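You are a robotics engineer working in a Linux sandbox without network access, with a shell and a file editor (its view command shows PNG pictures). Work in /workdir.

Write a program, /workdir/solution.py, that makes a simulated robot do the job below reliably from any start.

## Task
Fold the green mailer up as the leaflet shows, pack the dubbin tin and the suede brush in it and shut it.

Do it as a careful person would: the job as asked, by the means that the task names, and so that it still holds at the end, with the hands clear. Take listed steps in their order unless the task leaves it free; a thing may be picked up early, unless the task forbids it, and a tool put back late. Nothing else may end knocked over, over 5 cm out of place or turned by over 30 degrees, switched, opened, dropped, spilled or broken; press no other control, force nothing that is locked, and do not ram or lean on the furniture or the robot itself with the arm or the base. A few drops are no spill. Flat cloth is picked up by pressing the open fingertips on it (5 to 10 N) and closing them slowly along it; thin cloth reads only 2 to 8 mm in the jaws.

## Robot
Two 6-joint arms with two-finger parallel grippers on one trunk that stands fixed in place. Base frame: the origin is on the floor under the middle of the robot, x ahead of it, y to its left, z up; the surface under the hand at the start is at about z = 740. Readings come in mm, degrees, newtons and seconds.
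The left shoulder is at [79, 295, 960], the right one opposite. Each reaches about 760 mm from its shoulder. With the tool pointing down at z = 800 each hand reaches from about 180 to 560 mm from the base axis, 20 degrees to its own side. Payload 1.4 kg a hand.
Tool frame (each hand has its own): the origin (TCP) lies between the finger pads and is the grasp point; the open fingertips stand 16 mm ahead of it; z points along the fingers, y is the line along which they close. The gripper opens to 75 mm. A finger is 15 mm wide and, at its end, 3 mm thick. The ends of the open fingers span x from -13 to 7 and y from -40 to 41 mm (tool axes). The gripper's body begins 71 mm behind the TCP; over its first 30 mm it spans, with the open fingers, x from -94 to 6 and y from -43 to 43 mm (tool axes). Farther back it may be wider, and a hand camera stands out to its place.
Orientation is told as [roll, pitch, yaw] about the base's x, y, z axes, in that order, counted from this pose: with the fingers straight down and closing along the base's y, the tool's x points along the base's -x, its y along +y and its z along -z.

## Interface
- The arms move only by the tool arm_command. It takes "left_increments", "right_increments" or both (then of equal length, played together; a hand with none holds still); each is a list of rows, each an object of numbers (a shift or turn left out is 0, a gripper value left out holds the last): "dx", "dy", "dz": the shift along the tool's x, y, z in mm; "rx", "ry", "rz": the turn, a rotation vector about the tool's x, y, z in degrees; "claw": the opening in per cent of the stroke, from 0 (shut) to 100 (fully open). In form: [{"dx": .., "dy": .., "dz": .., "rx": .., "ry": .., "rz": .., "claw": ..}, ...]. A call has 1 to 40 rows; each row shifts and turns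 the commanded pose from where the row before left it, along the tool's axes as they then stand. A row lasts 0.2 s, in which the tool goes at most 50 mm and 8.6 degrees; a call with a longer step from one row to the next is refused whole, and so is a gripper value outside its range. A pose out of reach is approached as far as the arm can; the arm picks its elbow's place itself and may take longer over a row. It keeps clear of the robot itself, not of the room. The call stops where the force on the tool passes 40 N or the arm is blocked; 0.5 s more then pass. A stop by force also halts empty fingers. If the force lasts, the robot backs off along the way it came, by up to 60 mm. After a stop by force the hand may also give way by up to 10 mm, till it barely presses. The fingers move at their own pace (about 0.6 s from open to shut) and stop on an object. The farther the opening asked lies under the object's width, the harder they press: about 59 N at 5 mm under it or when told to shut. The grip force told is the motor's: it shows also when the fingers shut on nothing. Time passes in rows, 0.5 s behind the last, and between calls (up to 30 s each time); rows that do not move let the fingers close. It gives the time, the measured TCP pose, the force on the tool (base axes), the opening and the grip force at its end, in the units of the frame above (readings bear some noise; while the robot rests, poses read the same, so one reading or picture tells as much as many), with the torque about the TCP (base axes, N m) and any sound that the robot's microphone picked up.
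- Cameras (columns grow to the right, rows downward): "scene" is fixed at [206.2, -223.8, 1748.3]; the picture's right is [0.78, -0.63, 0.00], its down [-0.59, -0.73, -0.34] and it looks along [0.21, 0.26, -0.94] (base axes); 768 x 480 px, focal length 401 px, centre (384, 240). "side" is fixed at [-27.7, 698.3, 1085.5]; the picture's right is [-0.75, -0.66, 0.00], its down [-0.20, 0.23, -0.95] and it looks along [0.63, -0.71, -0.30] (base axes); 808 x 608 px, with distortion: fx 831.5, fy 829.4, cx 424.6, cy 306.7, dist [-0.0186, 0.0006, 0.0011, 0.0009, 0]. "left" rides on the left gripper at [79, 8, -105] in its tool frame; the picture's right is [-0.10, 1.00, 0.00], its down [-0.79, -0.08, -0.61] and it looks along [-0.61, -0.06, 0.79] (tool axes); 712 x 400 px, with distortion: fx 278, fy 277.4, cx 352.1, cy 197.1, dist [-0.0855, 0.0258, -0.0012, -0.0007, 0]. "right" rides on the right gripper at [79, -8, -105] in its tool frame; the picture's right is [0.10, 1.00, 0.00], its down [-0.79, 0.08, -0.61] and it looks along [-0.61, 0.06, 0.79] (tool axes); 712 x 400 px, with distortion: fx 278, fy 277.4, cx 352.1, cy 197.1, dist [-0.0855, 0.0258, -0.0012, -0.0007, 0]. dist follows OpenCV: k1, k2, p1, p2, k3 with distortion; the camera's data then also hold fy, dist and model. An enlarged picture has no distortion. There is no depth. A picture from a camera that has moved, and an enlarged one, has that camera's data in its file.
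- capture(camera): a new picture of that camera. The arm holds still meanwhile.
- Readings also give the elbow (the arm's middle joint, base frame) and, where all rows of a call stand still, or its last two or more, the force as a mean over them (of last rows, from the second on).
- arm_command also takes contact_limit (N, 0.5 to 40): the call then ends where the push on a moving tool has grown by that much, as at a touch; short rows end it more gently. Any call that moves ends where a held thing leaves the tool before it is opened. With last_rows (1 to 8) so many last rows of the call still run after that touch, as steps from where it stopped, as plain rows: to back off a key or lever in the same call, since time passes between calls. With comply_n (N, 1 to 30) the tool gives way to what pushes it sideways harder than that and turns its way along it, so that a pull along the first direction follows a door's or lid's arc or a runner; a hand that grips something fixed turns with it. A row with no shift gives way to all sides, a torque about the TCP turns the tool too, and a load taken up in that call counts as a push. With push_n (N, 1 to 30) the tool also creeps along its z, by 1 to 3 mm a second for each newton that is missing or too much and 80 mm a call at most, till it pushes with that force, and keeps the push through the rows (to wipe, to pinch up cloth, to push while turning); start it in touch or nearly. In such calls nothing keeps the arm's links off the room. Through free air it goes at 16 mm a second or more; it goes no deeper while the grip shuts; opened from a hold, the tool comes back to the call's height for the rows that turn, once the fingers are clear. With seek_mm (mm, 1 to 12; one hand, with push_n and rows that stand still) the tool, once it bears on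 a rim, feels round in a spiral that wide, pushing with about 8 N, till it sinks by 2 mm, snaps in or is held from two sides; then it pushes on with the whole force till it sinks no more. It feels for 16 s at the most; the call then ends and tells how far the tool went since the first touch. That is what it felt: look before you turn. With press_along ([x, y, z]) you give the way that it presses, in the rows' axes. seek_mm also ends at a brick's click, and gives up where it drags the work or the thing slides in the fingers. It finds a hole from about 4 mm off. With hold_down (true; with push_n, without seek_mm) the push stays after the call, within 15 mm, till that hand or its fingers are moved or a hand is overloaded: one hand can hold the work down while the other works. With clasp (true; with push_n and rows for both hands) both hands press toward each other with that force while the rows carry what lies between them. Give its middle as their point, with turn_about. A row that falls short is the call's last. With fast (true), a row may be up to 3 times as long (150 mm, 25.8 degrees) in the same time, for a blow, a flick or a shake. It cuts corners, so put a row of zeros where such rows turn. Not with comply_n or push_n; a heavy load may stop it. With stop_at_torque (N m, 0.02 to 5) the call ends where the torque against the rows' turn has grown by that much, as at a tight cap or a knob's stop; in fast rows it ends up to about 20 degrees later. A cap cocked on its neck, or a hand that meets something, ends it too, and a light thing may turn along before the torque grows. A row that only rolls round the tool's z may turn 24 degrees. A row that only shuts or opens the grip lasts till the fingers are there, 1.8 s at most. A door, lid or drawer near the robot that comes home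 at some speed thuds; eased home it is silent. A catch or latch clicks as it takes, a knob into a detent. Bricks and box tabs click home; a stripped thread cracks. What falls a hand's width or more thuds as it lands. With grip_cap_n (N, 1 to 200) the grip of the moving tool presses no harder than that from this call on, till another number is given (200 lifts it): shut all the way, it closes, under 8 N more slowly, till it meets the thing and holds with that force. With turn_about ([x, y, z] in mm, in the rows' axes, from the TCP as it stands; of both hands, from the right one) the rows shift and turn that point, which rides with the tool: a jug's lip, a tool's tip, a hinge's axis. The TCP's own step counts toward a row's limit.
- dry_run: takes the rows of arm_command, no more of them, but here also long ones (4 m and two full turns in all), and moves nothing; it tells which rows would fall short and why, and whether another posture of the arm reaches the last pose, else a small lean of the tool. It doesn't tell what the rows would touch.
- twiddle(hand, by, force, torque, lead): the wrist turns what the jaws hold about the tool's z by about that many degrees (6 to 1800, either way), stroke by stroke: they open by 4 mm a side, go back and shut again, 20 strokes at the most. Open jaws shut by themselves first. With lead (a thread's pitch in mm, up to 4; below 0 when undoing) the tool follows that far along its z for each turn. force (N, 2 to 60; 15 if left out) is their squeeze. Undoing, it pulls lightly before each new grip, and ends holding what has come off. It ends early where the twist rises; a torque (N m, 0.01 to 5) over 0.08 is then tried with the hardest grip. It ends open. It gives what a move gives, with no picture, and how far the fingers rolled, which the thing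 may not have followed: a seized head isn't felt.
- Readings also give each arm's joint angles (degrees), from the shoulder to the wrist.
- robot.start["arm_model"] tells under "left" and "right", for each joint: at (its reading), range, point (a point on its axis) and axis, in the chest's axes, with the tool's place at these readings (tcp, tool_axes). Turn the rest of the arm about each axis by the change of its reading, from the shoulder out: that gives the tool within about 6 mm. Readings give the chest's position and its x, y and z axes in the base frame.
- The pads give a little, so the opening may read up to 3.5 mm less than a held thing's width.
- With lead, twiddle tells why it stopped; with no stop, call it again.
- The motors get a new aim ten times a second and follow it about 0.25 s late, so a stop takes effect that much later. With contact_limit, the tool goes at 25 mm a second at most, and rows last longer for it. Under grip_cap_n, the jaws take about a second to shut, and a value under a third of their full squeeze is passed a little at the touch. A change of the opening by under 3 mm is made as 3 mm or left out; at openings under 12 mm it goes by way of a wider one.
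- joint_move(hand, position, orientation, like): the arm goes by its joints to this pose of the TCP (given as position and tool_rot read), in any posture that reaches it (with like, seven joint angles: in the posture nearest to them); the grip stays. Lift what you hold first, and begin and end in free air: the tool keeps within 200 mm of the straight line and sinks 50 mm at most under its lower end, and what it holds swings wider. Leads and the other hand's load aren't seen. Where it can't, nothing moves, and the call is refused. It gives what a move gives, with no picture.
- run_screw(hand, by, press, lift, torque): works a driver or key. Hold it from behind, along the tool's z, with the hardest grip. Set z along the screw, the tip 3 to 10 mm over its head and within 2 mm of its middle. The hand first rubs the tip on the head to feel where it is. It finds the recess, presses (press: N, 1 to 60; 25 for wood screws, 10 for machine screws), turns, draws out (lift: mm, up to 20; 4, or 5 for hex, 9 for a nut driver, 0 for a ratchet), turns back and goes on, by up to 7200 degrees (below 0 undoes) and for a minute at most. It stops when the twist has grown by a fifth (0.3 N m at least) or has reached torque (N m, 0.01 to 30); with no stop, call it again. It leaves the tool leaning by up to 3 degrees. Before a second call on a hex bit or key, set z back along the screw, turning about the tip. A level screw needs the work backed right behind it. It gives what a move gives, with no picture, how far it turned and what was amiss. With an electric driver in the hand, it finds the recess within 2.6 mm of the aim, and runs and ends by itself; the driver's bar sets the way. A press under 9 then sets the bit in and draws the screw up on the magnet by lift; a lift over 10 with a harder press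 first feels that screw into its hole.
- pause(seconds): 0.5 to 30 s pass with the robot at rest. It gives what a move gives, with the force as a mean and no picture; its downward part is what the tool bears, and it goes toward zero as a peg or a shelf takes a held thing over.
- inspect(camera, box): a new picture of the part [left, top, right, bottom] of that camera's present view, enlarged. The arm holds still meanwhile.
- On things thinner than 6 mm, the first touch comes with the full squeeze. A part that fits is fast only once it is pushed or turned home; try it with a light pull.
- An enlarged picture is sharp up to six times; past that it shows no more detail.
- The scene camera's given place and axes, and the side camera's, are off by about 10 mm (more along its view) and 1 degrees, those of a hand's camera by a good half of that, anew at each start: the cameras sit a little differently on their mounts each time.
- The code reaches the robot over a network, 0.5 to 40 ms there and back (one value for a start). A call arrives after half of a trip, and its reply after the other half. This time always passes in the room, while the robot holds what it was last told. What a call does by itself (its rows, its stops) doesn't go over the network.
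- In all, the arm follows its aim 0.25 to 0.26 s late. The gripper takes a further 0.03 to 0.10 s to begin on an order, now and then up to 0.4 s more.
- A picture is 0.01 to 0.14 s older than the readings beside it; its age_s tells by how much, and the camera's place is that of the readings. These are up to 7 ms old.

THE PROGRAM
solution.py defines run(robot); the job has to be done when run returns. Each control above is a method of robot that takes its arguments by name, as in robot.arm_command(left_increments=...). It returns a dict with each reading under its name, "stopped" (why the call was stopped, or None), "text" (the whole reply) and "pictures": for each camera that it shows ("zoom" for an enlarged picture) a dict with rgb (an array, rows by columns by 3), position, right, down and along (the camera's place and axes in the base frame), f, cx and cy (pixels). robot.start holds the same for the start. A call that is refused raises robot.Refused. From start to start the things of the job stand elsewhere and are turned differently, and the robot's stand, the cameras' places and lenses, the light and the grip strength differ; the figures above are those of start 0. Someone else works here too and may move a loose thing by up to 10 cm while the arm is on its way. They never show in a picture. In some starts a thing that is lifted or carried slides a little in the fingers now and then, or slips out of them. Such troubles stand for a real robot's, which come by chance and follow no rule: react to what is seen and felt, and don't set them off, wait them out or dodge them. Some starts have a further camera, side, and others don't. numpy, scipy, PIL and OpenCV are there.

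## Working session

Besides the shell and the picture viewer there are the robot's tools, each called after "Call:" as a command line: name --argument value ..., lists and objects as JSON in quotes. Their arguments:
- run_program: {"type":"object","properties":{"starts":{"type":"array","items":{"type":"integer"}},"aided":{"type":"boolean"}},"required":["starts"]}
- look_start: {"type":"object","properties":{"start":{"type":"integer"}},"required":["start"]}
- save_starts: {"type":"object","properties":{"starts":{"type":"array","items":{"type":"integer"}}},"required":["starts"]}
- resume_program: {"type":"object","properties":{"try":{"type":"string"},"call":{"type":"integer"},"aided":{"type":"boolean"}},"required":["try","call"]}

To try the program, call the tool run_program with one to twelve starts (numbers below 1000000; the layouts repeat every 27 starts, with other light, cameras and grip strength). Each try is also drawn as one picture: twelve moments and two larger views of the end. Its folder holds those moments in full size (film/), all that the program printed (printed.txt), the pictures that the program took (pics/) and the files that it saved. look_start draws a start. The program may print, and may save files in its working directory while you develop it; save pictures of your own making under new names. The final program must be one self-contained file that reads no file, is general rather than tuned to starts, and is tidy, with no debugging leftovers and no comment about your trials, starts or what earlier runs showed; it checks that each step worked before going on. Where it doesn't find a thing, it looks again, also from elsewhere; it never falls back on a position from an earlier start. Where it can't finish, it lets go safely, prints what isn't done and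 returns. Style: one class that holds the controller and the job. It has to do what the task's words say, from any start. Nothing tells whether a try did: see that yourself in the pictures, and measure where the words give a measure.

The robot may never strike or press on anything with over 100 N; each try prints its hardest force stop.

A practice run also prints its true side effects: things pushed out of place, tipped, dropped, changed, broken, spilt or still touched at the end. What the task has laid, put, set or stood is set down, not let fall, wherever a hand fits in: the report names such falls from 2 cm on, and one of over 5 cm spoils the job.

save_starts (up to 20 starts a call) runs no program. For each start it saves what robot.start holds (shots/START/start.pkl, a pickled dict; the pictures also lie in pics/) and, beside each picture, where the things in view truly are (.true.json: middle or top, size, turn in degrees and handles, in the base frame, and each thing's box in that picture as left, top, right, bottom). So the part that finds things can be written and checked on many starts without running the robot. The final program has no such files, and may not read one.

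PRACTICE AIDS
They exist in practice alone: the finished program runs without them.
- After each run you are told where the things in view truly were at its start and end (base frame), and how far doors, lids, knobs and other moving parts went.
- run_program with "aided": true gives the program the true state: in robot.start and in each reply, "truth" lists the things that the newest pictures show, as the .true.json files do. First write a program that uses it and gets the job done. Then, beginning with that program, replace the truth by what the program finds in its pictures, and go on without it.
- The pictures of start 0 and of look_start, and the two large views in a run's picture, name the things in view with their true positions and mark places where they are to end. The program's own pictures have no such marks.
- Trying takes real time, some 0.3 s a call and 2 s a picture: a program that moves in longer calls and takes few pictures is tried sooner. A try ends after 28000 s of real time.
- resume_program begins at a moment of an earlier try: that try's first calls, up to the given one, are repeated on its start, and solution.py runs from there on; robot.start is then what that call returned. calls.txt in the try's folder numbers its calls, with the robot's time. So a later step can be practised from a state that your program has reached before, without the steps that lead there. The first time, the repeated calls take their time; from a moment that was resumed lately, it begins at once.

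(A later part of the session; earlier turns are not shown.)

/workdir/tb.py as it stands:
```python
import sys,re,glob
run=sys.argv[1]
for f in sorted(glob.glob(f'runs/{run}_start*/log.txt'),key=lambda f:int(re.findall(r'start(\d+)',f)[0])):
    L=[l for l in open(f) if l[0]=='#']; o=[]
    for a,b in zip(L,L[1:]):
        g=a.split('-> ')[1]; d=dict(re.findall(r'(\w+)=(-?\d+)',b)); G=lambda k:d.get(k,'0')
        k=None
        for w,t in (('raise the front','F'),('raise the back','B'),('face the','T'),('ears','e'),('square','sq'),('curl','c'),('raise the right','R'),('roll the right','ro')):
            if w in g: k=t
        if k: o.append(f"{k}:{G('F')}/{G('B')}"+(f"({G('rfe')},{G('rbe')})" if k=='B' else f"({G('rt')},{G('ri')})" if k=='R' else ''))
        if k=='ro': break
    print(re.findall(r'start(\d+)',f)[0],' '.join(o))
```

```bash
cd /workdir && for s in 37 33 45 53; do echo == $s; grep '^#\|^!!' runs/092_start$s/log.txt | cut -c1-200; done
```

```text
== 37
#0 t24.2 [M=419,41,-50] -> set the tin aside
#1 t59.0 [M=419,41,-50] -> set the brush aside
#2 t90.8 [M=419,41,-50] -> slide the blank to where it can be turned
#3 t118.8 [M=285,-78,-47] -> set the brush aside
!! set the brush aside: the brush is not where it was
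#4 t143.2 [M=285,-78,-47] -> turn the blank by up to 60 degrees
#5 t170.0 [M=343,-27,-9] -> slide the blank between the hands
#6 t193.2 [M=282,1,-10] -> lift the tuck flap
#7 t233.3 [lid=22 M=282,1,-10] -> break the walls' creases
!! break the walls' creases: the right hand fell short
#8 t291.0 [F=20 lid=24 lo=-20 M=278,0,-11] -> break the walls' creases
!! break the walls' creases: the right hand fell short
#9 t307.3 [F=20 lid=24 lo=-20 M=278,0,-11] -> break the walls' creases
!! break the walls' creases: the right hand fell short
#10 t323.1 [F=20 lid=24 lo=-20 M=278,0,-11] -> break the walls' creases
!! break the walls' creases: the right hand fell short
#11 t341.8 [F=20 lid=24 lo=-20 M=279,3,-10] -> break the walls' creases
!! break the walls' creases: the right hand fell short
#12 t357.7 [F=20 lid=24 lo=-20 M=279,3,-10] -> break the walls' creases
!! break the walls' creases: the right hand fell short
#13 t373.7 [F=20 lid=24 lo=-20 M=279,3,-10] -> break the walls' creases
!! break the walls' creases: the right hand fell short
#14 t390.0 [F=20 lid=24 lo=-20 M=279,3,-10] -> break the walls' creases
!! Not done: could not break the walls' creases (7 tries were not enough); the steps after that are left undone.
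== 33
#0 t24.1 [M=378,-49,-82] -> set the tin aside
#1 t55.2 [M=378,-49,-82] -> set the brush aside
!! set the brush aside: the right hand fell short
#2 t64.1 [M=378,-49,-82] -> set the brush aside
#3 t100.4 [M=378,-49,-82] -> set the brush aside
!! set the brush aside: the right hand fell short
#4 t136.4 [M=378,-49,-82] -> turn the blank by up to 90 degrees
#5 t160.2 [M=344,-105,-48] -> turn the blank by up to 60 degrees
#6 t188.9 [M=293,-106,-5] -> slide the blank between the hands
#7 t214.4 [M=400,-17,1] -> lift the tuck flap
#8 t256.5 [lid=22 M=400,-17,1] -> break the walls' creases
#9 t331.0 [F=21 B=30 lid=25 tk=-4 M=399,-22,1] -> raise the front wall
#10 t389.2 [F=87 B=30 lid=25 tk=-4 lfe=-12 rfe=-12 M=399,-22,1] -> raise the back wall
#11 t445.9 [F=85 B=72 tk=-5 lfe=-12 rfe=-12 M=404,-88,0] -> slide the blank back between the hands
#12 t471.8 [F=85 B=62 tk=-5 lfe=-12 rfe=-12 M=428,-15,2] -> raise the back wall
#13 t527.8 [F=82 B=78 tk=-6 lfe=-12 rfe=-12 M=440,-91,9] -> slide the blank back between the hands
#14 t558.4 [F=82 B=65 tk=-6 lfe=-12 rfe=-12 M=433,-7,5] -> turn the box to face the robot
#15 t593.3 [F=82 B=79 lid=3 tk=-4 lfe=-12 rfe=-12 M=451,-15,-89] -> fold the right ears in
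#16 t664.3 [F=76 B=72 lid=3 tk=-4 lfe=-12 rfe=96 rbe=80 M=451,-15,-89] -> fold the left ears in
#17 t727.9 [F=79 B=72 lid=2 tk=-4 lfe=92 lbe=85 rfe=96 rbe=80 M=451,-16,-89] -> curl the right flap
#18 t775.9 [F=79 B=72 lid=2 tk=-4 lfe=92 lbe=85 rfe=96 rbe=80 rt=16 ri=8 M=447,-13,-89] -> square the walls for the right side
#19 t835.5 [F=87 B=78 lid=2 tk=-4 lfe=92 lbe=85 rfe=96 rbe=80 rt=16 ri=8 M=447,-13,-89] -> square the walls for the right side
#20 t885.9 [F=87 B=79 lid=2 tk=-4 lfe=92 lbe=85 rfe=96 rbe=80 rt=16 ri=8 M=446,-13,-89] -> raise the right wall
#21 t943.8 [F=87 B=78 lid=2 tk=-4 lfe=92 lbe=85 rfe=96 rbe=80 ro=52 rt=41 ri=18 M=443,-11,-89] -> roll the right wall in
#22 t1024.5 [F=87 B=78 lid=2 tk=-4 lfe=92 lbe=85 rfe=90 rbe=80 ro=52 rt=41 ri=70 M=441,-9,-89] -> square the walls for the right side
#23 t1071.8 [F=87 B=78 lid=2 tk=-4 lfe=92 lbe=85 rfe=90 rbe=80 ro=50 rt=41 ri=70 M=439,-9,-90] -> roll the right wall in
#24 t1149.0 [F=87 B=78 lid=2 tk=-4 lfe=92 lbe=85 rfe=90 rbe=80 ro=52 rt=41 ri=72 M=437,-8,-90] -> square the walls for the right side
#25 t1200.3 [F=87 B=79 tk=-4 lfe=92 lbe=85 rfe=90 rbe=80 ro=50 rt=41 ri=72 M=436,-9,-91] -> roll the right wall in
#26 t1280.5 [F=87 B=78 tk=-4 lfe=92 lbe=85 rfe=90 rbe=80 ro=52 rt=41 ri=73 M=434,-8,-91] -> square the walls for the right side
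#27 t1328.9 [F=87 B=78 tk=-4 lfe=92 lbe=85 rfe=90 rbe=80 ro=50 rt=41 ri=73 M=432,-7,-92] -> roll the right wall in
#28 t1412.3 [F=87 B=78 tk=-4 lfe=92 lbe=85 rfe=90 rbe=80 ro=52 rt=41 ri=73 M=430,-7,-93] -> square the walls for the right side
#29 t1459.2 [F=87 B=78 tk=-4 lfe=92 lbe=85 rfe=90 rbe=80 ro=50 rt=41 ri=73 M=427,-6,-94] -> roll the right wall in
#30 t1534.3 [F=87 B=78 tk=-4 lfe=92 lbe=85 rfe=90 rbe=80 ro=52 rt=41 ri=74 M=425,-6,-94] -> square the walls for the right side
#31 t1584.1 [F=87 B=78 tk=-4 lfe=92 lbe=85 rfe=90 rbe=80 ro=50 rt=41 ri=73 M=423,-6,-95] -> roll the right wall in
#32 t1664.8 [F=87 B=78 tk=-4 lfe=92 lbe=85 rfe=90 rbe=80 ro=52 rt=41 ri=74 M=421,-5,-95] -> square the walls for the right side
!! Not done: could not square the walls for the right side (7 tries were not enough); the steps after that are left undone.
== 45
#0 t29.7 [M=408,117,176] -> set the tin aside
#1 t63.5 [M=408,117,176] -> set the brush aside
#2 t105.6 [M=408,117,176] -> slide the blank between the hands
#3 t138.7 [M=357,5,-180] -> lift the tuck flap
#4 t181.2 [lid=22 M=357,5,-180] -> break the walls' creases
#5 t256.8 [F=22 B=31 lid=25 tk=-3 M=352,7,-179] -> raise the front wall
#6 t332.6 [F=87 B=31 lid=25 tk=-3 lfe=-12 rfe=-12 M=352,7,-179] -> raise the back wall
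#7 t392.6 [F=85 B=70 tk=-4 lfe=-12 rfe=-12 M=347,70,-174] -> slide the blank back between the hands
#8 t428.5 [F=85 B=52 lid=-2 tk=-4 lfe=-12 rfe=-12 M=349,-5,-174] -> raise the back wall
#9 t494.3 [F=84 B=81 tk=-6 lfe=-12 rfe=-12 M=347,10,-174] -> turn the box to face the robot
#10 t525.8 [F=84 B=81 lid=3 tk=-3 lfe=-12 rfe=-12 M=458,-17,-90] -> fold the left ears in
#11 t588.6 [F=78 B=73 lid=3 tk=-3 lfe=91 lbe=83 rfe=-12 M=457,-17,-90] -> square the walls for the right side
#12 t648.8 [F=87 B=81 lid=2 tk=-3 lfe=91 lbe=83 rfe=-12 M=458,-17,-90] -> raise the right wall
!! raise the right wall: the mailer is not as it was
#13 t692.3 [F=87 B=80 lid=2 tk=-3 lfe=91 lbe=83 rfe=-12 M=453,-13,-90] -> square the walls for the right side
#14 t753.1 [F=87 B=81 lid=2 tk=-3 lfe=91 lbe=83 rfe=-12 rbe=2 M=452,-13,-90] -> raise the right wall
!! raise the right wall: the mailer is not as it was
#15 t796.0 [F=87 B=80 lid=2 tk=-3 lfe=91 lbe=83 rfe=-12 rbe=2 M=447,-8,-90] -> fold the right ears in
#16 t859.2 [F=77 B=72 lid=2 tk=-3 lfe=91 lbe=83 rfe=92 rbe=82 M=446,-8,-90] -> raise the right wall
#17 t968.1 [F=77 B=72 tk=-3 lfe=91 lbe=83 rfe=92 rbe=82 M=445,3,-89] -> fold the right ears in
#18 t1028.3 [F=77 B=72 tk=-3 lfe=91 lbe=83 rfe=92 rbe=86 M=445,3,-89] -> curl the right flap
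#19 t1074.8 [F=77 B=72 tk=-3 lfe=91 lbe=83 rfe=92 rbe=86 rt=8 ri=12 M=443,5,-89] -> raise the right wall
#20 t1143.6 [F=76 B=74 tk=-3 lfe=91 lbe=83 rfe=92 rbe=86 ro=54 rt=32 ri=20 M=441,6,-89] -> roll the right wall in
#21 t1220.8 [F=81 B=81 tk=-3 lfe=91 lbe=83 rfe=89 rbe=86 ro=55 rt=33 ri=72 M=438,7,-90] -> square the walls for the right side
#22 t1293.1 [F=87 B=81 tk=-3 lfe=91 lbe=83 rfe=89 rbe=86 ro=54 rt=33 ri=72 M=438,7,-90] -> roll the right wall in
#23 t1380.9 [F=87 B=81 tk=-3 lfe=91 lbe=83 rfe=90 rbe=86 ro=55 rt=34 ri=72 M=437,7,-91] -> roll the right wall in
#24 t1460.6 [F=87 B=81 tk=-3 lfe=91 lbe=83 rfe=90 rbe=86 ro=55 rt=34 ri=73 M=436,7,-91] -> roll the right wall in
#25 t1540.8 [F=87 B=81 tk=-3 lfe=91 lbe=83 rfe=90 rbe=86 ro=55 rt=34 ri=73 M=435,8,-91] -> roll the right wall in
#26 t1624.7 [F=87 B=81 tk=-3 lfe=91 lbe=83 rfe=90 rbe=86 ro=55 rt=34 ri=73 M=434,9,-91] -> roll the right wall in
#27 t1706.2 [F=87 B=81 tk=-3 lfe=91 lbe=83 rfe=90 rbe=86 ro=55 rt=34 ri=73 M=432,10,-92] -> roll the right wall in
#28 t1789.4 [F=87 B=81 tk=-3 lfe=91 lbe=83 rfe=90 rbe=86 ro=55 rt=34 ri=73 M=430,11,-92] -> turn the box to face the robot
#29 t1836.8 [F=87 B=82 lid=3 tk=-3 lfe=91 lbe=83 rfe=90 rbe=86 ro=54 rt=34 ri=73 M=446,-16,-91] -> roll the right wall in
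!! Not done: could not roll the right wall in (7 tries were not enough); the steps after that are left undone.
== 53
#0 t28.5 [M=428,93,-41] -> set the brush aside
#1 t63.0 [M=428,93,-41] -> turn the blank by up to 60 degrees
#2 t87.4 [M=446,10,2] -> lift the tuck flap
#3 t132.2 [lid=21 M=446,10,2] -> break the walls' creases
#4 t206.6 [F=20 B=28 lid=24 M=445,4,2] -> raise the front wall
#5 t264.2 [F=86 B=28 lid=24 lfe=-10 rfe=-10 M=445,4,2] -> raise the back wall
#6 t327.4 [F=81 B=75 tk=-3 lfe=-10 rfe=-10 M=450,-52,-1] -> raise the back wall
#7 t382.4 [F=80 B=80 tk=-4 lfe=-10 rfe=-10 M=451,-108,0] -> slide the blank back between the hands
#8 t409.7 [F=80 B=68 tk=-4 lfe=-10 rfe=-10 M=437,-8,-6] -> turn the box to face the robot
#9 t441.1 [F=80 B=81 lid=3 lfe=-10 rfe=-10 M=449,46,-89] -> fold the right ears in
#10 t502.9 [F=77 B=72 lid=2 lfe=-10 rfe=90 rbe=84 M=449,46,-89] -> fold the left ears in
#11 t566.3 [F=78 B=73 lid=2 lfe=93 lbe=84 rfe=90 rbe=84 M=448,46,-89] -> curl the right flap
#12 t614.8 [F=78 B=73 lid=2 lfe=93 lbe=84 rfe=90 rbe=84 rt=8 ri=12 M=445,48,-88] -> square the walls for the right side
#13 t673.9 [F=86 B=79 lfe=93 lbe=84 rfe=90 rbe=84 rt=8 ri=12 M=444,49,-88] -> square the walls for the right side
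#14 t724.5 [F=86 B=80 lfe=93 lbe=84 rfe=90 rbe=84 rt=8 ri=12 M=443,49,-88] -> raise the right wall
#15 t782.6 [F=86 B=79 lfe=93 lbe=84 rfe=90 rbe=84 ro=51 rt=47 ri=16 M=441,51,-88] -> roll the right wall in
#16 t862.7 [F=86 B=80 lfe=93 lbe=84 rfe=89 rbe=84 ro=52 rt=47 ri=66 M=440,51,-88] -> square the walls for the right side
#17 t913.1 [F=86 B=80 tk=-2 lfe=93 lbe=84 rfe=89 rbe=84 ro=52 rt=47 ri=66 M=439,52,-88] -> roll the right wall in
#18 t994.6 [F=86 B=80 tk=-2 lfe=93 lbe=84 rfe=89 rbe=84 ro=52 rt=47 ri=68 M=438,52,-89] -> square the walls for the right side
#19 t1044.1 [F=86 B=74 tk=-2 lfe=93 lbe=84 rfe=89 rbe=84 ro=51 rt=47 ri=68 M=437,53,-88] -> roll the right wall in
#20 t1121.2 [F=85 B=80 tk=-2 lfe=93 lbe=84 rfe=89 rbe=84 ro=52 rt=47 ri=69 M=433,53,-90] -> square the walls for the right side
#21 t1175.7 [F=85 B=80 tk=-2 lfe=93 lbe=84 rfe=89 rbe=84 ro=52 rt=47 ri=69 M=432,54,-90] -> roll the right wall in
#22 t1256.1 [F=85 B=80 tk=-2 lfe=93 lbe=84 rfe=89 rbe=84 ro=52 rt=47 ri=70 M=432,54,-90] -> square the walls for the right side
#23 t1314.5 [F=86 B=80 tk=-2 lfe=93 lbe=84 rfe=89 rbe=84 ro=51 rt=47 ri=69 M=430,55,-90] -> roll the right wall in
#24 t1394.8 [F=86 B=80 tk=-2 lfe=93 lbe=84 rfe=89 rbe=84 ro=52 rt=46 ri=70 M=430,55,-90] -> square the walls for the right side
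#25 t1446.4 [F=86 B=80 tk=-2 lfe=93 lbe=84 rfe=89 rbe=84 ro=52 rt=46 ri=70 M=428,56,-90] -> roll the right wall in
#26 t1528.2 [F=85 B=80 tk=-2 lfe=93 lbe=84 rfe=89 rbe=84 ro=52 rt=46 ri=70 M=428,56,-90] -> square the walls for the right side
!! Not done: could not square the walls for the right side (7 tries were not enough); the steps after that are left undone.
```

```bash
cd /workdir && cat src/g_fold.py
```

```text
    # ------------------------------------------------------------ the front and back walls

    def lift_tuck(self, side):
        """Hold the front wall down and raise the tuck flap's edge by friction, till the lid's crease takes a set."""
        self.use_frame(self.state, side)
        self.fly(-side, [(0, -110, 160), (0, -72, 70)], lean(-90, 12, 0), 0)
        self.glance(-side)
        rotation = lean(90, 8, 0)
        self.use_finger(side, rotation, 75, (0, 1, 0))
        self.fly(side, [(0, 256, 160), (0, 256, 60)], rotation, 75)
        self.glance(side)
        z = self.touch(side, 0, 257)
        self.pin(-side, 0, -72, 24)
        self.disturb("lid")
        self.move(side, [(0, 256, z - 1), (0, 218, z - 1.5)], [rotation, lean(90, 12, 0)], step=5)
        bends = ((4, 4, 1), (8, 9, 2), (12, 15, 4), (14, 21, 5), (14, 27, 5), (14, 32, 5))
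        self.move(side, [tuck_edge(0, *bend) + (0, -30, z + 1.5) for bend in bends], step=14)
        self.wait(5)
        self.move(side, [tuck_edge(0, 8, 32, 3) + (0, -5, 0), tuck_edge(0, 3, 28, 2) + (0, 25, 0), (0, 300, 80)])
        self.expect({"lid": 20})
        self.lift(-side, UP * 70)

    def break_creases(self, side):
        """Take the tuck flap and bend the blank at the front wall's crease, then at the back wall's."""
        def bend(front, back, lid, tuck):
            rotation = turn([front + back + lid + tuck - 90, 0, 0]) @ turn([0, skew, 0]) @ lean(0, 0, 0)
            return tuck_edge(front, back, lid, tuck, 24) + (20, 0, 0), rotation

        def follow(*bends):
            self.move(side, *zip(*(bend(*angles) for angles in bends)), step=15)
            self.check_grip(side, 1, 7)

        self.use_frame(self.state, side)
        front, back, lid = map(self.angle, ("front", "back", "lid"))
        skew = np.clip((self.in_room((20 * side, 290, 0))[0] - 270) / 4, 0, 25)
        y, tilt = (-72, 12) if front < 6 else (0, 28)
        self.fly(-side, [(0, -110, 160), (0, y, 70)], lean(-90, tilt, 0), 0)
        self.glance(-side)
        self.pin(-side, 0, y, 24)
        spot, rotation = bend(0, back, lid, 0)[0] + UP * 5, bend(0, back, lid, max(0, 30 - lid - back))[1]
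        self.point[side] = -TIP
        self.fly(side, [spot + (0, 70, 130), spot - rotation[:, 2] * 70], rotation, 50)
        self.glance(side)
        self.disturb("front", "back", "lid")
        self.move(side, spot, rotation, step=15)
        self.grip(side, 20, 1, 7)
        if front < 6:
            follow(*((angle, 5, 30, -0.3 * angle) for angle in (15, 30, 45, 55)))
            self.wait(3)
            self.expect({"front": 20})
            follow((35, 0, 30, -7), (22, 0, 30, -4))
            self.lift(-side, (0, -15, 60))
            follow((10, 0, 30, -2), (-2, 0, 30, 0))
            self.fly(-side, (0, 0, 60), lean(-90, 28, 0))
            self.pin(-side, 0, 0, 22)
        follow(*((0, angle, 32 - 0.1 * angle, -0.3 * angle) for angle in (15, 30, 50, 65, 78)))
        self.wait(4)
        follow((0, 45, 20, 0))
        self.jaws(side, 50)
        self.shift(side, -60 * self.attitude(side)[:, 2])
        self.expect({"back": 30, "lid": 28})
        self.lift(-side, (0, -30, 80))

    def sweep_wall(self, side, out, x, start, floor):
        """Get under the front (out -1) or the back wall, and roll it well past upright."""
        def path(*arc):
            return ([hinge + radius * upright(angle) * (1, out, 1) for angle, radius, _ in arc],
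                    [lean(90 * out, tilt, 0) for *_, tilt in arc])

        hinge = np.array([x, 53.5 * out, floor + CARD / 2])
        self.move(side, *path(*start), step=10)
        rising = [(angle, 37 + 2 * out, 56 - angle / 6) for angle in (30, 42, 55, 70, 85)]
        self.steer(side, *path(*rising, (100, 35 + out, 40), (115, 36 + out, 37), (128, 38, 31), (140, 39, 26)),
                   tolerance=5, tries=3, give=30)
        self.move(side, (self.tip(side) * 2 + self.aim(side)) / 3, step=5, rest=4, push_n=12)

    def set_wall(self, side, out, force):
        """Keep the overfolded wall pressed down until its crease has taken a set, and let it rise."""
        self.shift(side, UP * 0, rest=7, push_n=force)
        self.wait(8)
        self.move(side, self.aim(side) + np.array([(0, 20, 20), (0, 70, 28), (0, 110, 50)]) * (1, out, 1))
        self.command[side] = self.reading(side)

    def raise_front(self, side):
        """The hand on the lid's side holds the base while the other folds the front wall."""
        self.use_frame(self.state, side)
        self.fly(-side, [(25, -130, 160), (25, -120, 70)], lean(-90, 50, 0), 0)
        self.glance(-side)
        floor = self.touch(-side, 25, -117)
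        self.fly(side, [(0, 90, 230), (0, 20, 120), (0, 20, 80)], lean(90, 25, 0), 0)
        self.glance(side)
        self.pin(side, 0, 20, 16)
        self.disturb("front", "front ear", side=1)
        self.disturb("back", "lid", "front ear", side=-1)
        self.sweep_wall(-side, -1, 25, ((0, 55, 50), (0, 42, 50), (15, 39, 50)), floor)
        self.set_wall(-side, -1, 13)
        self.expect({"front": 85})
        self.lift(side, (0, 10, 120))

    def raise_back(self, side):
        """The hand on the front wall's side holds the base while the other gets under the lid and folds the back."""
        self.use_frame(self.state, side)
        self.fly(-side, [(0, -60, 170), (0, -18, 80)], lean(-90, 20, 0), 0)
        self.glance(-side)
        self.pin(-side, 0, -18, 16)
        self.fly(side, [(0, 250, 190), (0, 230, 110), (0, 180, 45)], lean(90, 55, 0), 0)
        self.disturb("front", "back", "lid", "back ear", side=1)
        self.disturb("back ear", side=-1)
        self.sweep_wall(side, 1, 0, ((12, 70, 55), (18, 42, 55)), 0)
        self.lift(-side, (0, -25, 58))
        self.move(-side, (0, -180, 120), lean(-90, 30, 0), step=20)
        self.set_wall(side, 1, 16)
        self.move(side, (0, 200, 70), lean(90, 45, 0))
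        self.expect({"back": 86, "lid": 0})

    # ------------------------------------------------------------ the ears and the side walls

    def hold_base(self, side, force=20):
        """With the other hand, hold the base down in the half that is away from this hand's work."""
        self.use_frame(self.state, -side)
        self.fly(-side, [(160, -40, 190), (60, -10, 110)], lean(-24, 30, 0), 0)
        self.glance(-side)
        self.move(-side, (42, -5, 60))
        self.pin(-side, 36, -4, force)
        self.use_frame(self.state, side)

    def free_base(self, side):
        self.lift(-side, (-10, 0, 100))
        self.move(-side, (-190, -40, 160))

    def fold_ears(self, side):
        """Sweep those of this side's ears that stand out round into the box, past square."""
        self.hold_base(side)
        self.disturb("front ear", "back ear", "front", "back", "lid", side=side)
        self.fly(side, [(190, -60, 170), (170, -50, 90)], lean(-15, 40, -105), 0)
        self.glance(side)
        if self.angle("front ear", side) < 78:
            self.fly(side, [(150, -92, 60), (118, -92, 17)], lean(-15, 58, -105))
            self.move(side, [(116, -48, 16), (104, -30, 17), (84, -27, 20), (54, -36, 21)], step=10)
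            self.wait(6)
            self.move(side, [(90, -25, 19), (135, -15, 25)], step=20)
            self.expect({"front ear": 90}, side)
        if self.angle("back ear", side) < 78:
            self.fly(side, [(165, 0, 25), (170, 100, 20), (116, 96, 17)], lean(-32, 58, -122))
            self.move(side, [(114, 52, 16), (104, 32, 17), (84, 28, 20), (55, 35, 21)], step=10)
            self.wait(6)
            self.move(side, [(90, 25, 19), (135, 10, 30)], step=20)
            self.expect({"back ear": 90}, side)
        self.move(side, (180, 0, 70))
        self.free_base(side)

    def curl_flap(self, side):
        """Raise the side flap's edge by friction, and bend it till it stays off the bench."""
        def path(*points):
            return [(x, -14, floor + z) for x, z in points]

        self.hold_base(side)
        rotation = wall_hand(8)
        self.use_finger(side, rotation, 75, (1, 0, 0))
        self.fly(side, [(205, -14, 170), (205, -14, 50)], rotation, 75)
        self.glance(side)
        floor = self.touch(side, 199, -14)
        self.disturb("outer", "top", "inner", side=side)
        self.move(side, path((198, -1), (175, -1)), [rotation, wall_hand(12)], step=5)
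        self.move(side, path((174, 12), (169, 25), (160, 36), (146, 44)), step=6)
        self.wait(5)
        self.move(side, path((180, 45), (205, 50), (215, 90)))
        self.expect({"outer": 1, "top": 12, "inner": 12}, side)
        self.free_base(side)

    def raise_side(self, side):
        """Get under the flap, stand the outer wall up, and fold the flap over by pushing just above the wall."""
        def on_flap(angle):
            return (88.2, -10, 50.6) + (20 * heading(angle) + 4 * heading(angle - 90))[[0, 2, 1]]

        self.hold_base(side)
        self.fly(side, [(215, -10, 150), (210, -10, 60)], wall_hand(50), 0)
        self.glance(side)
        floor = self.touch(side, 204, -10)
        self.disturb("outer", "top", "inner", "front ear", "back ear", "front", "back", side=side)
        arc = ((178, 0, 50), (173, 6, 50), (163, 14, 50), (150, 24, 50), (135, 36, 50), (118, 49, 45), (102, 60, 38),
               (90, 68, 30))
        self.move(side, [(x, -10, floor + z) for x, z, _ in arc], [wall_hand(tilt) for *_, tilt in arc], step=8)
        self.steer(side, [on_flap(angle) for angle in (110, 130, 150, 170, 190, 205)], wall_hand(28), beside=-side)
        self.wait(6)
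        self.move(side, [(66, -10, 62), (90, -10, 85), (130, -10, 100)], step=8)
        self.move(side, (190, -20, 140))
        self.expect({"outer": 50, "top": 68, "inner": 14}, side)
        self.free_base(side)

    def square_walls(self, side):
        """Push the front and back walls upright, so that their ears clear the side walls' tops."""
        self.hold_base(side)
        self.disturb("front", "back", "lid")
        self.fly(side, [(190, -60, 170), (170, -70, 110)], lean(-15, 40, -105), 0)
        self.glance(side)
        if self.angle("back") < 85:
            self.fly(side, [(200, 0, 110), (190, 95, 60), (130, 95, 30), (71, 85, 28)], lean(0, 63, -90))
            self.move(side, (71, 53, 28), step=6, rest=5)
            self.move(side, (71, 76, 28), step=1)
            self.move(side, [(130, 95, 30), (190, 95, 60), (200, 0, 110), (150, -95, 90)], step=38)
        if self.angle("front") < 85:
            self.fly(side, [(80, -90, 50), (55, -85, 30)], lean(-60, 45, -120))
            self.move(side, (55, -52, 30), step=6, rest=5)
            self.move(side, (55, -76, 30), step=2)
            self.move(side, [(80, -90, 100), (180, -20, 130)])
        self.free_base(side)

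    def roll_wall(self, side):
        """Stand the outer wall up and bring the inner one down in the open fingers, then seat its tabs."""
        def press(*poses):
            for x, z, outward, opening in poses:
                self.use_finger(side, wall_hand(outward), opening, (1, 0, 0))
                self.move(side, (x, -7, z), wall_hand(outward), opening, step=8)

        self.hold_base(side, 14)
        self.clicks[side] = 0
        self.fly(side, [(190, -20, 170), (150, -15, 120)], wall_hand(10), 48)
        self.glance(side)
        self.disturb("outer", "top", "inner", "front", "back", "lid", side=side)
        if self.wall_down(side):
            self.fly(side, (85, -7, 85), wall_hand(0), 34)
        else:
            self.use_finger(side, wall_hand(38), 48, (1, 0, 0))
            z = 38 if self.flap(side) < 100 and self.angle("outer", side) > 45 else 28
            self.fly(side, [(195, -7, 90), (195, -7, 60), (185, -7, z)], wall_hand(38))
            press((118, z, 38, 48), (87, 38, 38, 48))
            press((94, 31, 22, 44), (96, 26, 9, 40), (96, 16, 2, 36))
        press((95, 9, 0, 34))
        self.point[side], self.holding[side] = np.zeros(3), 26
        for _ in range(3):
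            if not self.move(side, (85, -7, 12), opening=0, rest=6, grip_cap_n=45, contact_limit=40):
                break
            self.hold_down(-side, 14)
        self.seat_tabs(side)
        self.move(side, [(85, -7, 90), (190, -20, 140)])
        self.expect(dict(zip(("outer", "top", "inner"), (90, 80, 99) if self.clicks[side] else (52, 50, 64))), side)
        self.free_base(side)

    def seat_tabs(self, side):
        """Draw the inner wall down in a light pinch until its tabs click into their slots."""
        x = self.tip(side)[0]
        for pinch in (8, 13, 18, 24):
            if self.clicks[side] > 1:
                break
            self.jaws(side, 16)
            self.move(side, (x, -7, 26), step=5)
            self.grip(side, pinch)
            if self.clicks[side] < 2:
                self.shift(side, -UP * 15, step=2, contact_limit=24)
        self.jaws(side, 22)
        self.move(side, (x, -7, 70), step=10)

    def flap(self, side):
        """How far the inner wall is folded against the outer one."""
        return self.angle("top", side) + self.angle("inner", side)

    def wall_down(self, side):
        return self.angle("outer", side) > 78 and self.flap(side) > 160

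    def check_wall(self, side):
        """A side wall is done once it is seen to stand and both its tabs have clicked, or it stays down for good."""
        if self.clicks[side] > 1 and self.angle("outer", side) > 72 or self.wall_down(side) and self.tries[self.goal] > 2:
            self.lock({"front ear": 90, "back ear": 90, "outer": 90, "top": 80, "inner": 99}, side)
            if crease("outer", -side) in self.locked:
                self.lock({"front": 89.5, "back": 90.3})

    # ------------------------------------------------------------ the lid

    def fold_wing(self, side):
        """While the other hand holds the lid, sweep a wing round and pinch it flat onto the lid."""
        def beside_lid(x, y):
            return np.array([x, lid + y, 112])

        self.use_frame(self.state, side)
        self.fly(side, [(200, -40, 190), (190, -30, 130)], lean(-20, 30, -20), 44)
        self.glance(side)
        self.grip_lid(-side)
        self.bear_down(-side, 5)
        lid, rotation = 53.5 + 0.71 * (self.tip(-side)[1] - 53.5), lean(-5, 68, -5)
        self.disturb("wing", side=side)
        self.use_finger(side, rotation, 44, (0, 1, 0))
        self.fly(side, [beside_lid(190, 18) + UP * 18, beside_lid(140, 18)], rotation)
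        x = 104 + (0, 5, -4)[(self.tries[self.goal] - 1) % 3]
        self.steer(side, beside_lid(x, 16), tries=3)
        self.steer(side, [beside_lid(x - 1, -10), beside_lid(x - 10, -22), beside_lid(78, -27)], beside=-side)
        if np.linalg.norm(self.aim(side) - self.tip(side)) > 24:
            self.move(side, [self.tip(side), beside_lid(140, 10), (200, 0, 130)])
            raise RuntimeError("the wing does not give")
        self.wait(2)
        self.move(side, beside_lid(125, -20))
        self.point[side] = np.zeros(3)
        self.move(side, beside_lid(125, 2))
        self.steer(side, [beside_lid(116, 2), beside_lid(66, 2)], beside=-side)
        self.shift(side, (-8, 0, 0), opening=26, step=3)
        self.grip(side, 12)
        self.wait(6)
        self.jaws(side, 40)
        self.move(side, [beside_lid(130, 0), (200, 0, 130)], step=20)
        self.drop_lid(-side)
        self.expect({"wing": 100}, side)

    def back_box(self):
        """Set the left hand's fingertips behind the box, which would slide away from the right hand."""
        self.use_frame(self.state)
        self.fly(-1, [(-40, 190, 170), (-20, 150, 90)], lean(95, 45, 185), 0)
        self.glance(-1)
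        self.fly(-1, [(0, 120, 55), (0, 85, 36)], lean(95, 60, 185))
        self.move(-1, (0, 56, 36), step=8)

    def bend_tuck(self):
        """Take the tuck flap and turn it forward about its crease."""
        self.back_box()
        ajar, tuck = self.ajar(), self.angle("tuck")
        tilt = max(10, 90 - ajar + tuck)
        self.fly(1, [(0, -140, 230), on_tuck(ajar, tuck, 62)], tuck_hand(tilt), 50)
        self.glance(1)
        self.disturb("lid", "tuck")
        self.move(1, on_tuck(ajar, tuck, 13), tuck_hand(tilt), step=10)
        self.steer(1, on_tuck(ajar, tuck, 13), tolerance=2, tries=3)
        self.grip(1, 40, 1.5, 8)
        for bend in (30, 55, 80, 94):
            if bend > tuck:
                lid = ajar + (92 - ajar) * bend / 94
                self.move(1, on_tuck(lid, bend, 13), tuck_hand(90 - lid + bend), step=10)
        self.wait(6)
        self.move(1, on_tuck(88, 62, 13), tuck_hand(64))
        self.jaws(1, 30)
        self.shift(1, -55 * self.attitude(1)[:, 2])
        self.expect({"tuck": 54})
        self.unsure.remove("tuck")
        self.shift(-1, (0, 100, 40))

    def close_lid(self):
        """Cradle the tuck flap in the open fingers, and lead it down inside the front wall."""
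        def rotation(ajar, tuck):
            return tuck_hand(np.clip(tuck - ajar + 25, 14, 48))

        def lead(along, *path):
            self.steer(1, [on_tuck(*bends, along, 2) for bends in path], [rotation(*bends) for bends in path], -1)

        def change_finger(toward, opening):
            self.use_finger(1, tuck_hand(30), self.opening(1), (0, toward, 0))
            spot = self.aim(1)
            self.use_finger(1, tuck_hand(30), opening, (0, toward, 0))
            self.move(1, spot, opening=opening)

        self.back_box()
        ajar, tuck = self.ajar(), np.clip(self.angle("tuck"), 42, 65)
        self.use_finger(1, tuck_hand(30), 42, (0, -1, 0))
        self.fly(1, [(0, -140, 230), on_tuck(ajar, tuck, 60, 40)], rotation(ajar, tuck), 42)
        self.glance(1)
        self.fly(1, on_tuck(ajar, tuck, 23, 25), rotation(ajar, tuck))
        self.steer(1, on_tuck(ajar, tuck, 23, 12), tolerance=2, tries=3)
        self.expect({"lid": 88, "tuck": 90})
        lead(23, *((lid, max(bend, tuck + 3)) for lid, bend in ((82, 0), (70, 0), (57, 0), (50, 72)) if lid < ajar),
             (45, 88))
        lead(27, (41, 104))
        change_finger(-1, 32)
        lead(27, (36, 117), (28, 123), (20, 120), (15, 114))
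        self.steer(1, [(0, -46, 51), (0, -51, 53), (0, -57, 56)], [tuck_hand(tilt) for tilt in (36, 25, 14)], -1)
        change_finger(1, 56)
        self.move(1, (0, -26, 46), step=4, contact_limit=8)
        self.wait(4)
        self.move(1, self.tip(1) + (0, -10, 70), step=10)
        self.shift(-1, (0, 100, 40))

    def press_lid(self):
        """Press the lid home near its front edge, and feel how far down it has gone."""
        self.use_frame(self.state)
        self.fly(1, [(0, -90, 170), (0, -70, 130)], tuck_hand(12), 0)
        self.glance(1)
        self.fly(1, (0, -36, 112))
        self.gap = np.inf
        for limit in (8, 12, 16, 20, 24):
            if not self.move(1, (0, -36, 34), step=5, contact_limit=limit) or self.tip(1)[2] < 39:
                raise RuntimeError("the fingertip does not meet the lid")
            self.shift(1, -UP * 3, step=2)
            self.wait(6)
            self.gap = max(0, self.tip(1)[2] - on_tuck(0)[2] - CARD / 2)
            if self.gap < 5:
                break
            self.move(1, self.tip(1) + UP * 8)
        self.move(1, (0, -38, 130), step=10)
        self.expect({"lid": 180 - self.angle("back") - np.degrees(self.gap / 90), "tuck": 90})
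```

```bash
cd /workdir && python3 tb.py 092; python3 tb.py 091; python3 tb.py 089
```

```text
10 F:87/30 B:83/70(-12,0) B:82/87(-12,-12) T:82/88 e:77/77 e:78/78 c:78/78 sq:87/88 R:87/85(56,9) ro:88/88
13 F:86/22 B:80/69(-11,0) B:80/86(-11,-8) B:76/66(-12,-8) T:76/86 e:77/77 e:77/75 c:77/75 sq:87/86 R:87/84(54,13) ro:86/85
33 F:87/30 B:85/72(-12,0) B:82/78(-12,0) T:82/79 e:76/72 e:79/72 c:79/72 sq:87/78 sq:87/79 R:87/78(41,18) ro:87/78
37 
38 F:87/33 B:84/86(-13,-8) T:84/87 e:77/75 e:78/77 c:78/77 sq:88/86 R:87/84(46,14) ro:86/85
39 F:86/34 B:81/86(-11,-9) T:81/87 e:75/76 e:77/76 c:77/76 sq:87/86 R:87/84(52,13) ro:86/85
43 F:87/34 B:84/87(-12,-11) T:84/87 e:78/77 e:78/78 c:78/78 sq:87/87 R:87/86(41,17) R:87/86(47,17) ro:88/88
44 F:85/33 B:81/86(-8,-8) T:81/86 e:74/75 e:77/76 c:77/76 sq:86/86 R:86/84(54,12) ro:88/88
45 F:87/31 B:85/70(-12,0) B:84/81(-12,0) T:84/81 e:78/73 sq:87/81 R:87/80(0,0) sq:87/81 R:87/80(0,0) e:77/72 R:77/72(0,0) e:77/72 c:77/72 R:76/74(32,20) ro:81/81
49 F:87/29 B:80/76(-13,0) B:80/87(-13,-10) T:80/87 e:76/75 e:77/74 c:77/74 sq:87/87 R:87/85(49,15) ro:88/88
52 F:87/29 B:82/87(-13,-10) T:82/87 e:77/79 e:79/78 c:79/78 sq:88/86 R:88/84(46,12) R:88/83(49,12) sq:88/87 ro:88/88
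53 F:86/28 B:81/75(-10,0) B:80/80(-10,0) T:80/81 e:77/72 e:78/73 c:78/73 sq:86/79 sq:86/80 R:86/79(47,16) ro:86/80
0 F:86/30 B:84/83(-11,0) T:84/84 e:77/72 e:76/72 c:76/72 sq:87/83 R:86/82(48,14) ro:86/84
1 F:88/31 B:84/87(-16,-10) T:84/87 e:80/73 e:77/76 c:77/76 sq:89/87 R:88/86(51,14) ro:88/88
8 F:88/24 B:85/65(-15,0) B:84/86(-14,-7) T:84/86 e:77/76 e:78/75 c:78/75 sq:88/86 R:88/84(53,14) ro:88/88
10 F:87/32 B:82/74(-12,0) B:81/88(-12,-12) T:81/88 e:77/78 e:76/77 c:76/77 sq:87/77 R:87/81(45,13) ro:86/84
12 F:86/35 B:80/86(-11,-7) T:80/86 e:78/70 e:76/77 c:76/77 sq:86/86 R:85/86(47,12) ro:88/88
13 F:86/24 B:84/68(-10,0) B:82/85(-10,-6) T:82/86 e:78/74 e:77/76 c:77/76 sq:86/75 R:86/77(36,28) ro:85/81
15 F:88/28 B:84/68(-16,0) B:82/87(-16,-10) T:82/87 e:79/78 e:78/78 c:78/78 sq:88/87 R:88/86(53,14) ro:88/88
16 F:87/35 B:84/86(-13,-8) T:84/87 e:80/78 e:78/77 c:78/77 sq:88/87 R:88/86(47,14) ro:88/88
20 F:87/36 B:84/87(-12,-10) T:84/87 e:77/77 e:78/77 c:78/77 sq:87/86 R:87/84(43,22) ro:86/84
21 F:87/29 B:85/86(-12,-9) T:85/87 e:75/76 e:77/77 c:77/77 sq:87/84 R:87/82(41,14) R:87/81(45,14) ro:86/83
23 F:87/32 B:81/73(-13,0) B:81/87(-13,-12) T:81/88 e:81/88 e:81/88 e:79/76 e:78/78 c:78/78 c:78/78 sq:88/88 R:88/87(50,14) ro:88/88
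25 F:88/32 B:80/87(-14,-11) T:80/88 e:78/78 e:78/77 c:78/77 sq:88/88 R:88/87(47,11) R:88/86(50,11) ro:88/88
0 F:87/26 B:83/67(-12,0) B:83/85(-12,-6) T:83/86 e:77/74 e:77/75 c:77/75 sq:88/85 R:87/84(52,14) ro:88/88
5 F:88/35 B:82/88(-15,-13) T:82/89 e:77/78 e:77/88 c:77/88 sq:88/88 R:88/86(44,22) ro:88/88
7 F:88/28 B:83/86(-14,-9) T:83/87 e:77/78 e:77/77 c:77/77 sq:88/86 R:88/84(50,15) ro:88/88
9 F:87/32 B:83/87(-13,-11) T:83/88 e:77/77 e:77/76 c:77/76 sq:88/88 R:87/85(54,9) ro:88/88
11 F:87/34 B:85/83(-13,0) T:85/83 e:77/73 e:78/74 c:78/74 sq:88/80 c:88/79 R:88/81(45,11) ro:88/88
20 
22 F:41/32 F:87/32 B:82/86(-12,-9) T:82/87 e:75/78 e:79/74 c:79/74 sq:87/87 R:87/83(50,14) ro:86/86
24 F:45/33 F:87/33 B:82/88(-13,-14) T:82/89 e:78/79 e:79/79 c:79/79 sq:88/89 R:88/87(50,8) R:88/86(52,8) ro:88/88
25 F:39/30 F:88/30 B:81/87(-14,-12) T:81/88 e:79/78 e:78/78 c:78/78 sq:88/88 R:88/86(48,10) R:88/86(52,10) ro:88/88
26 F:87/30 B:82/78(-13,0) B:82/86(-13,-7) T:82/86 e:79/76 e:77/77 c:77/77 sq:88/86 R:85/85(54,10) ro:88/88
```

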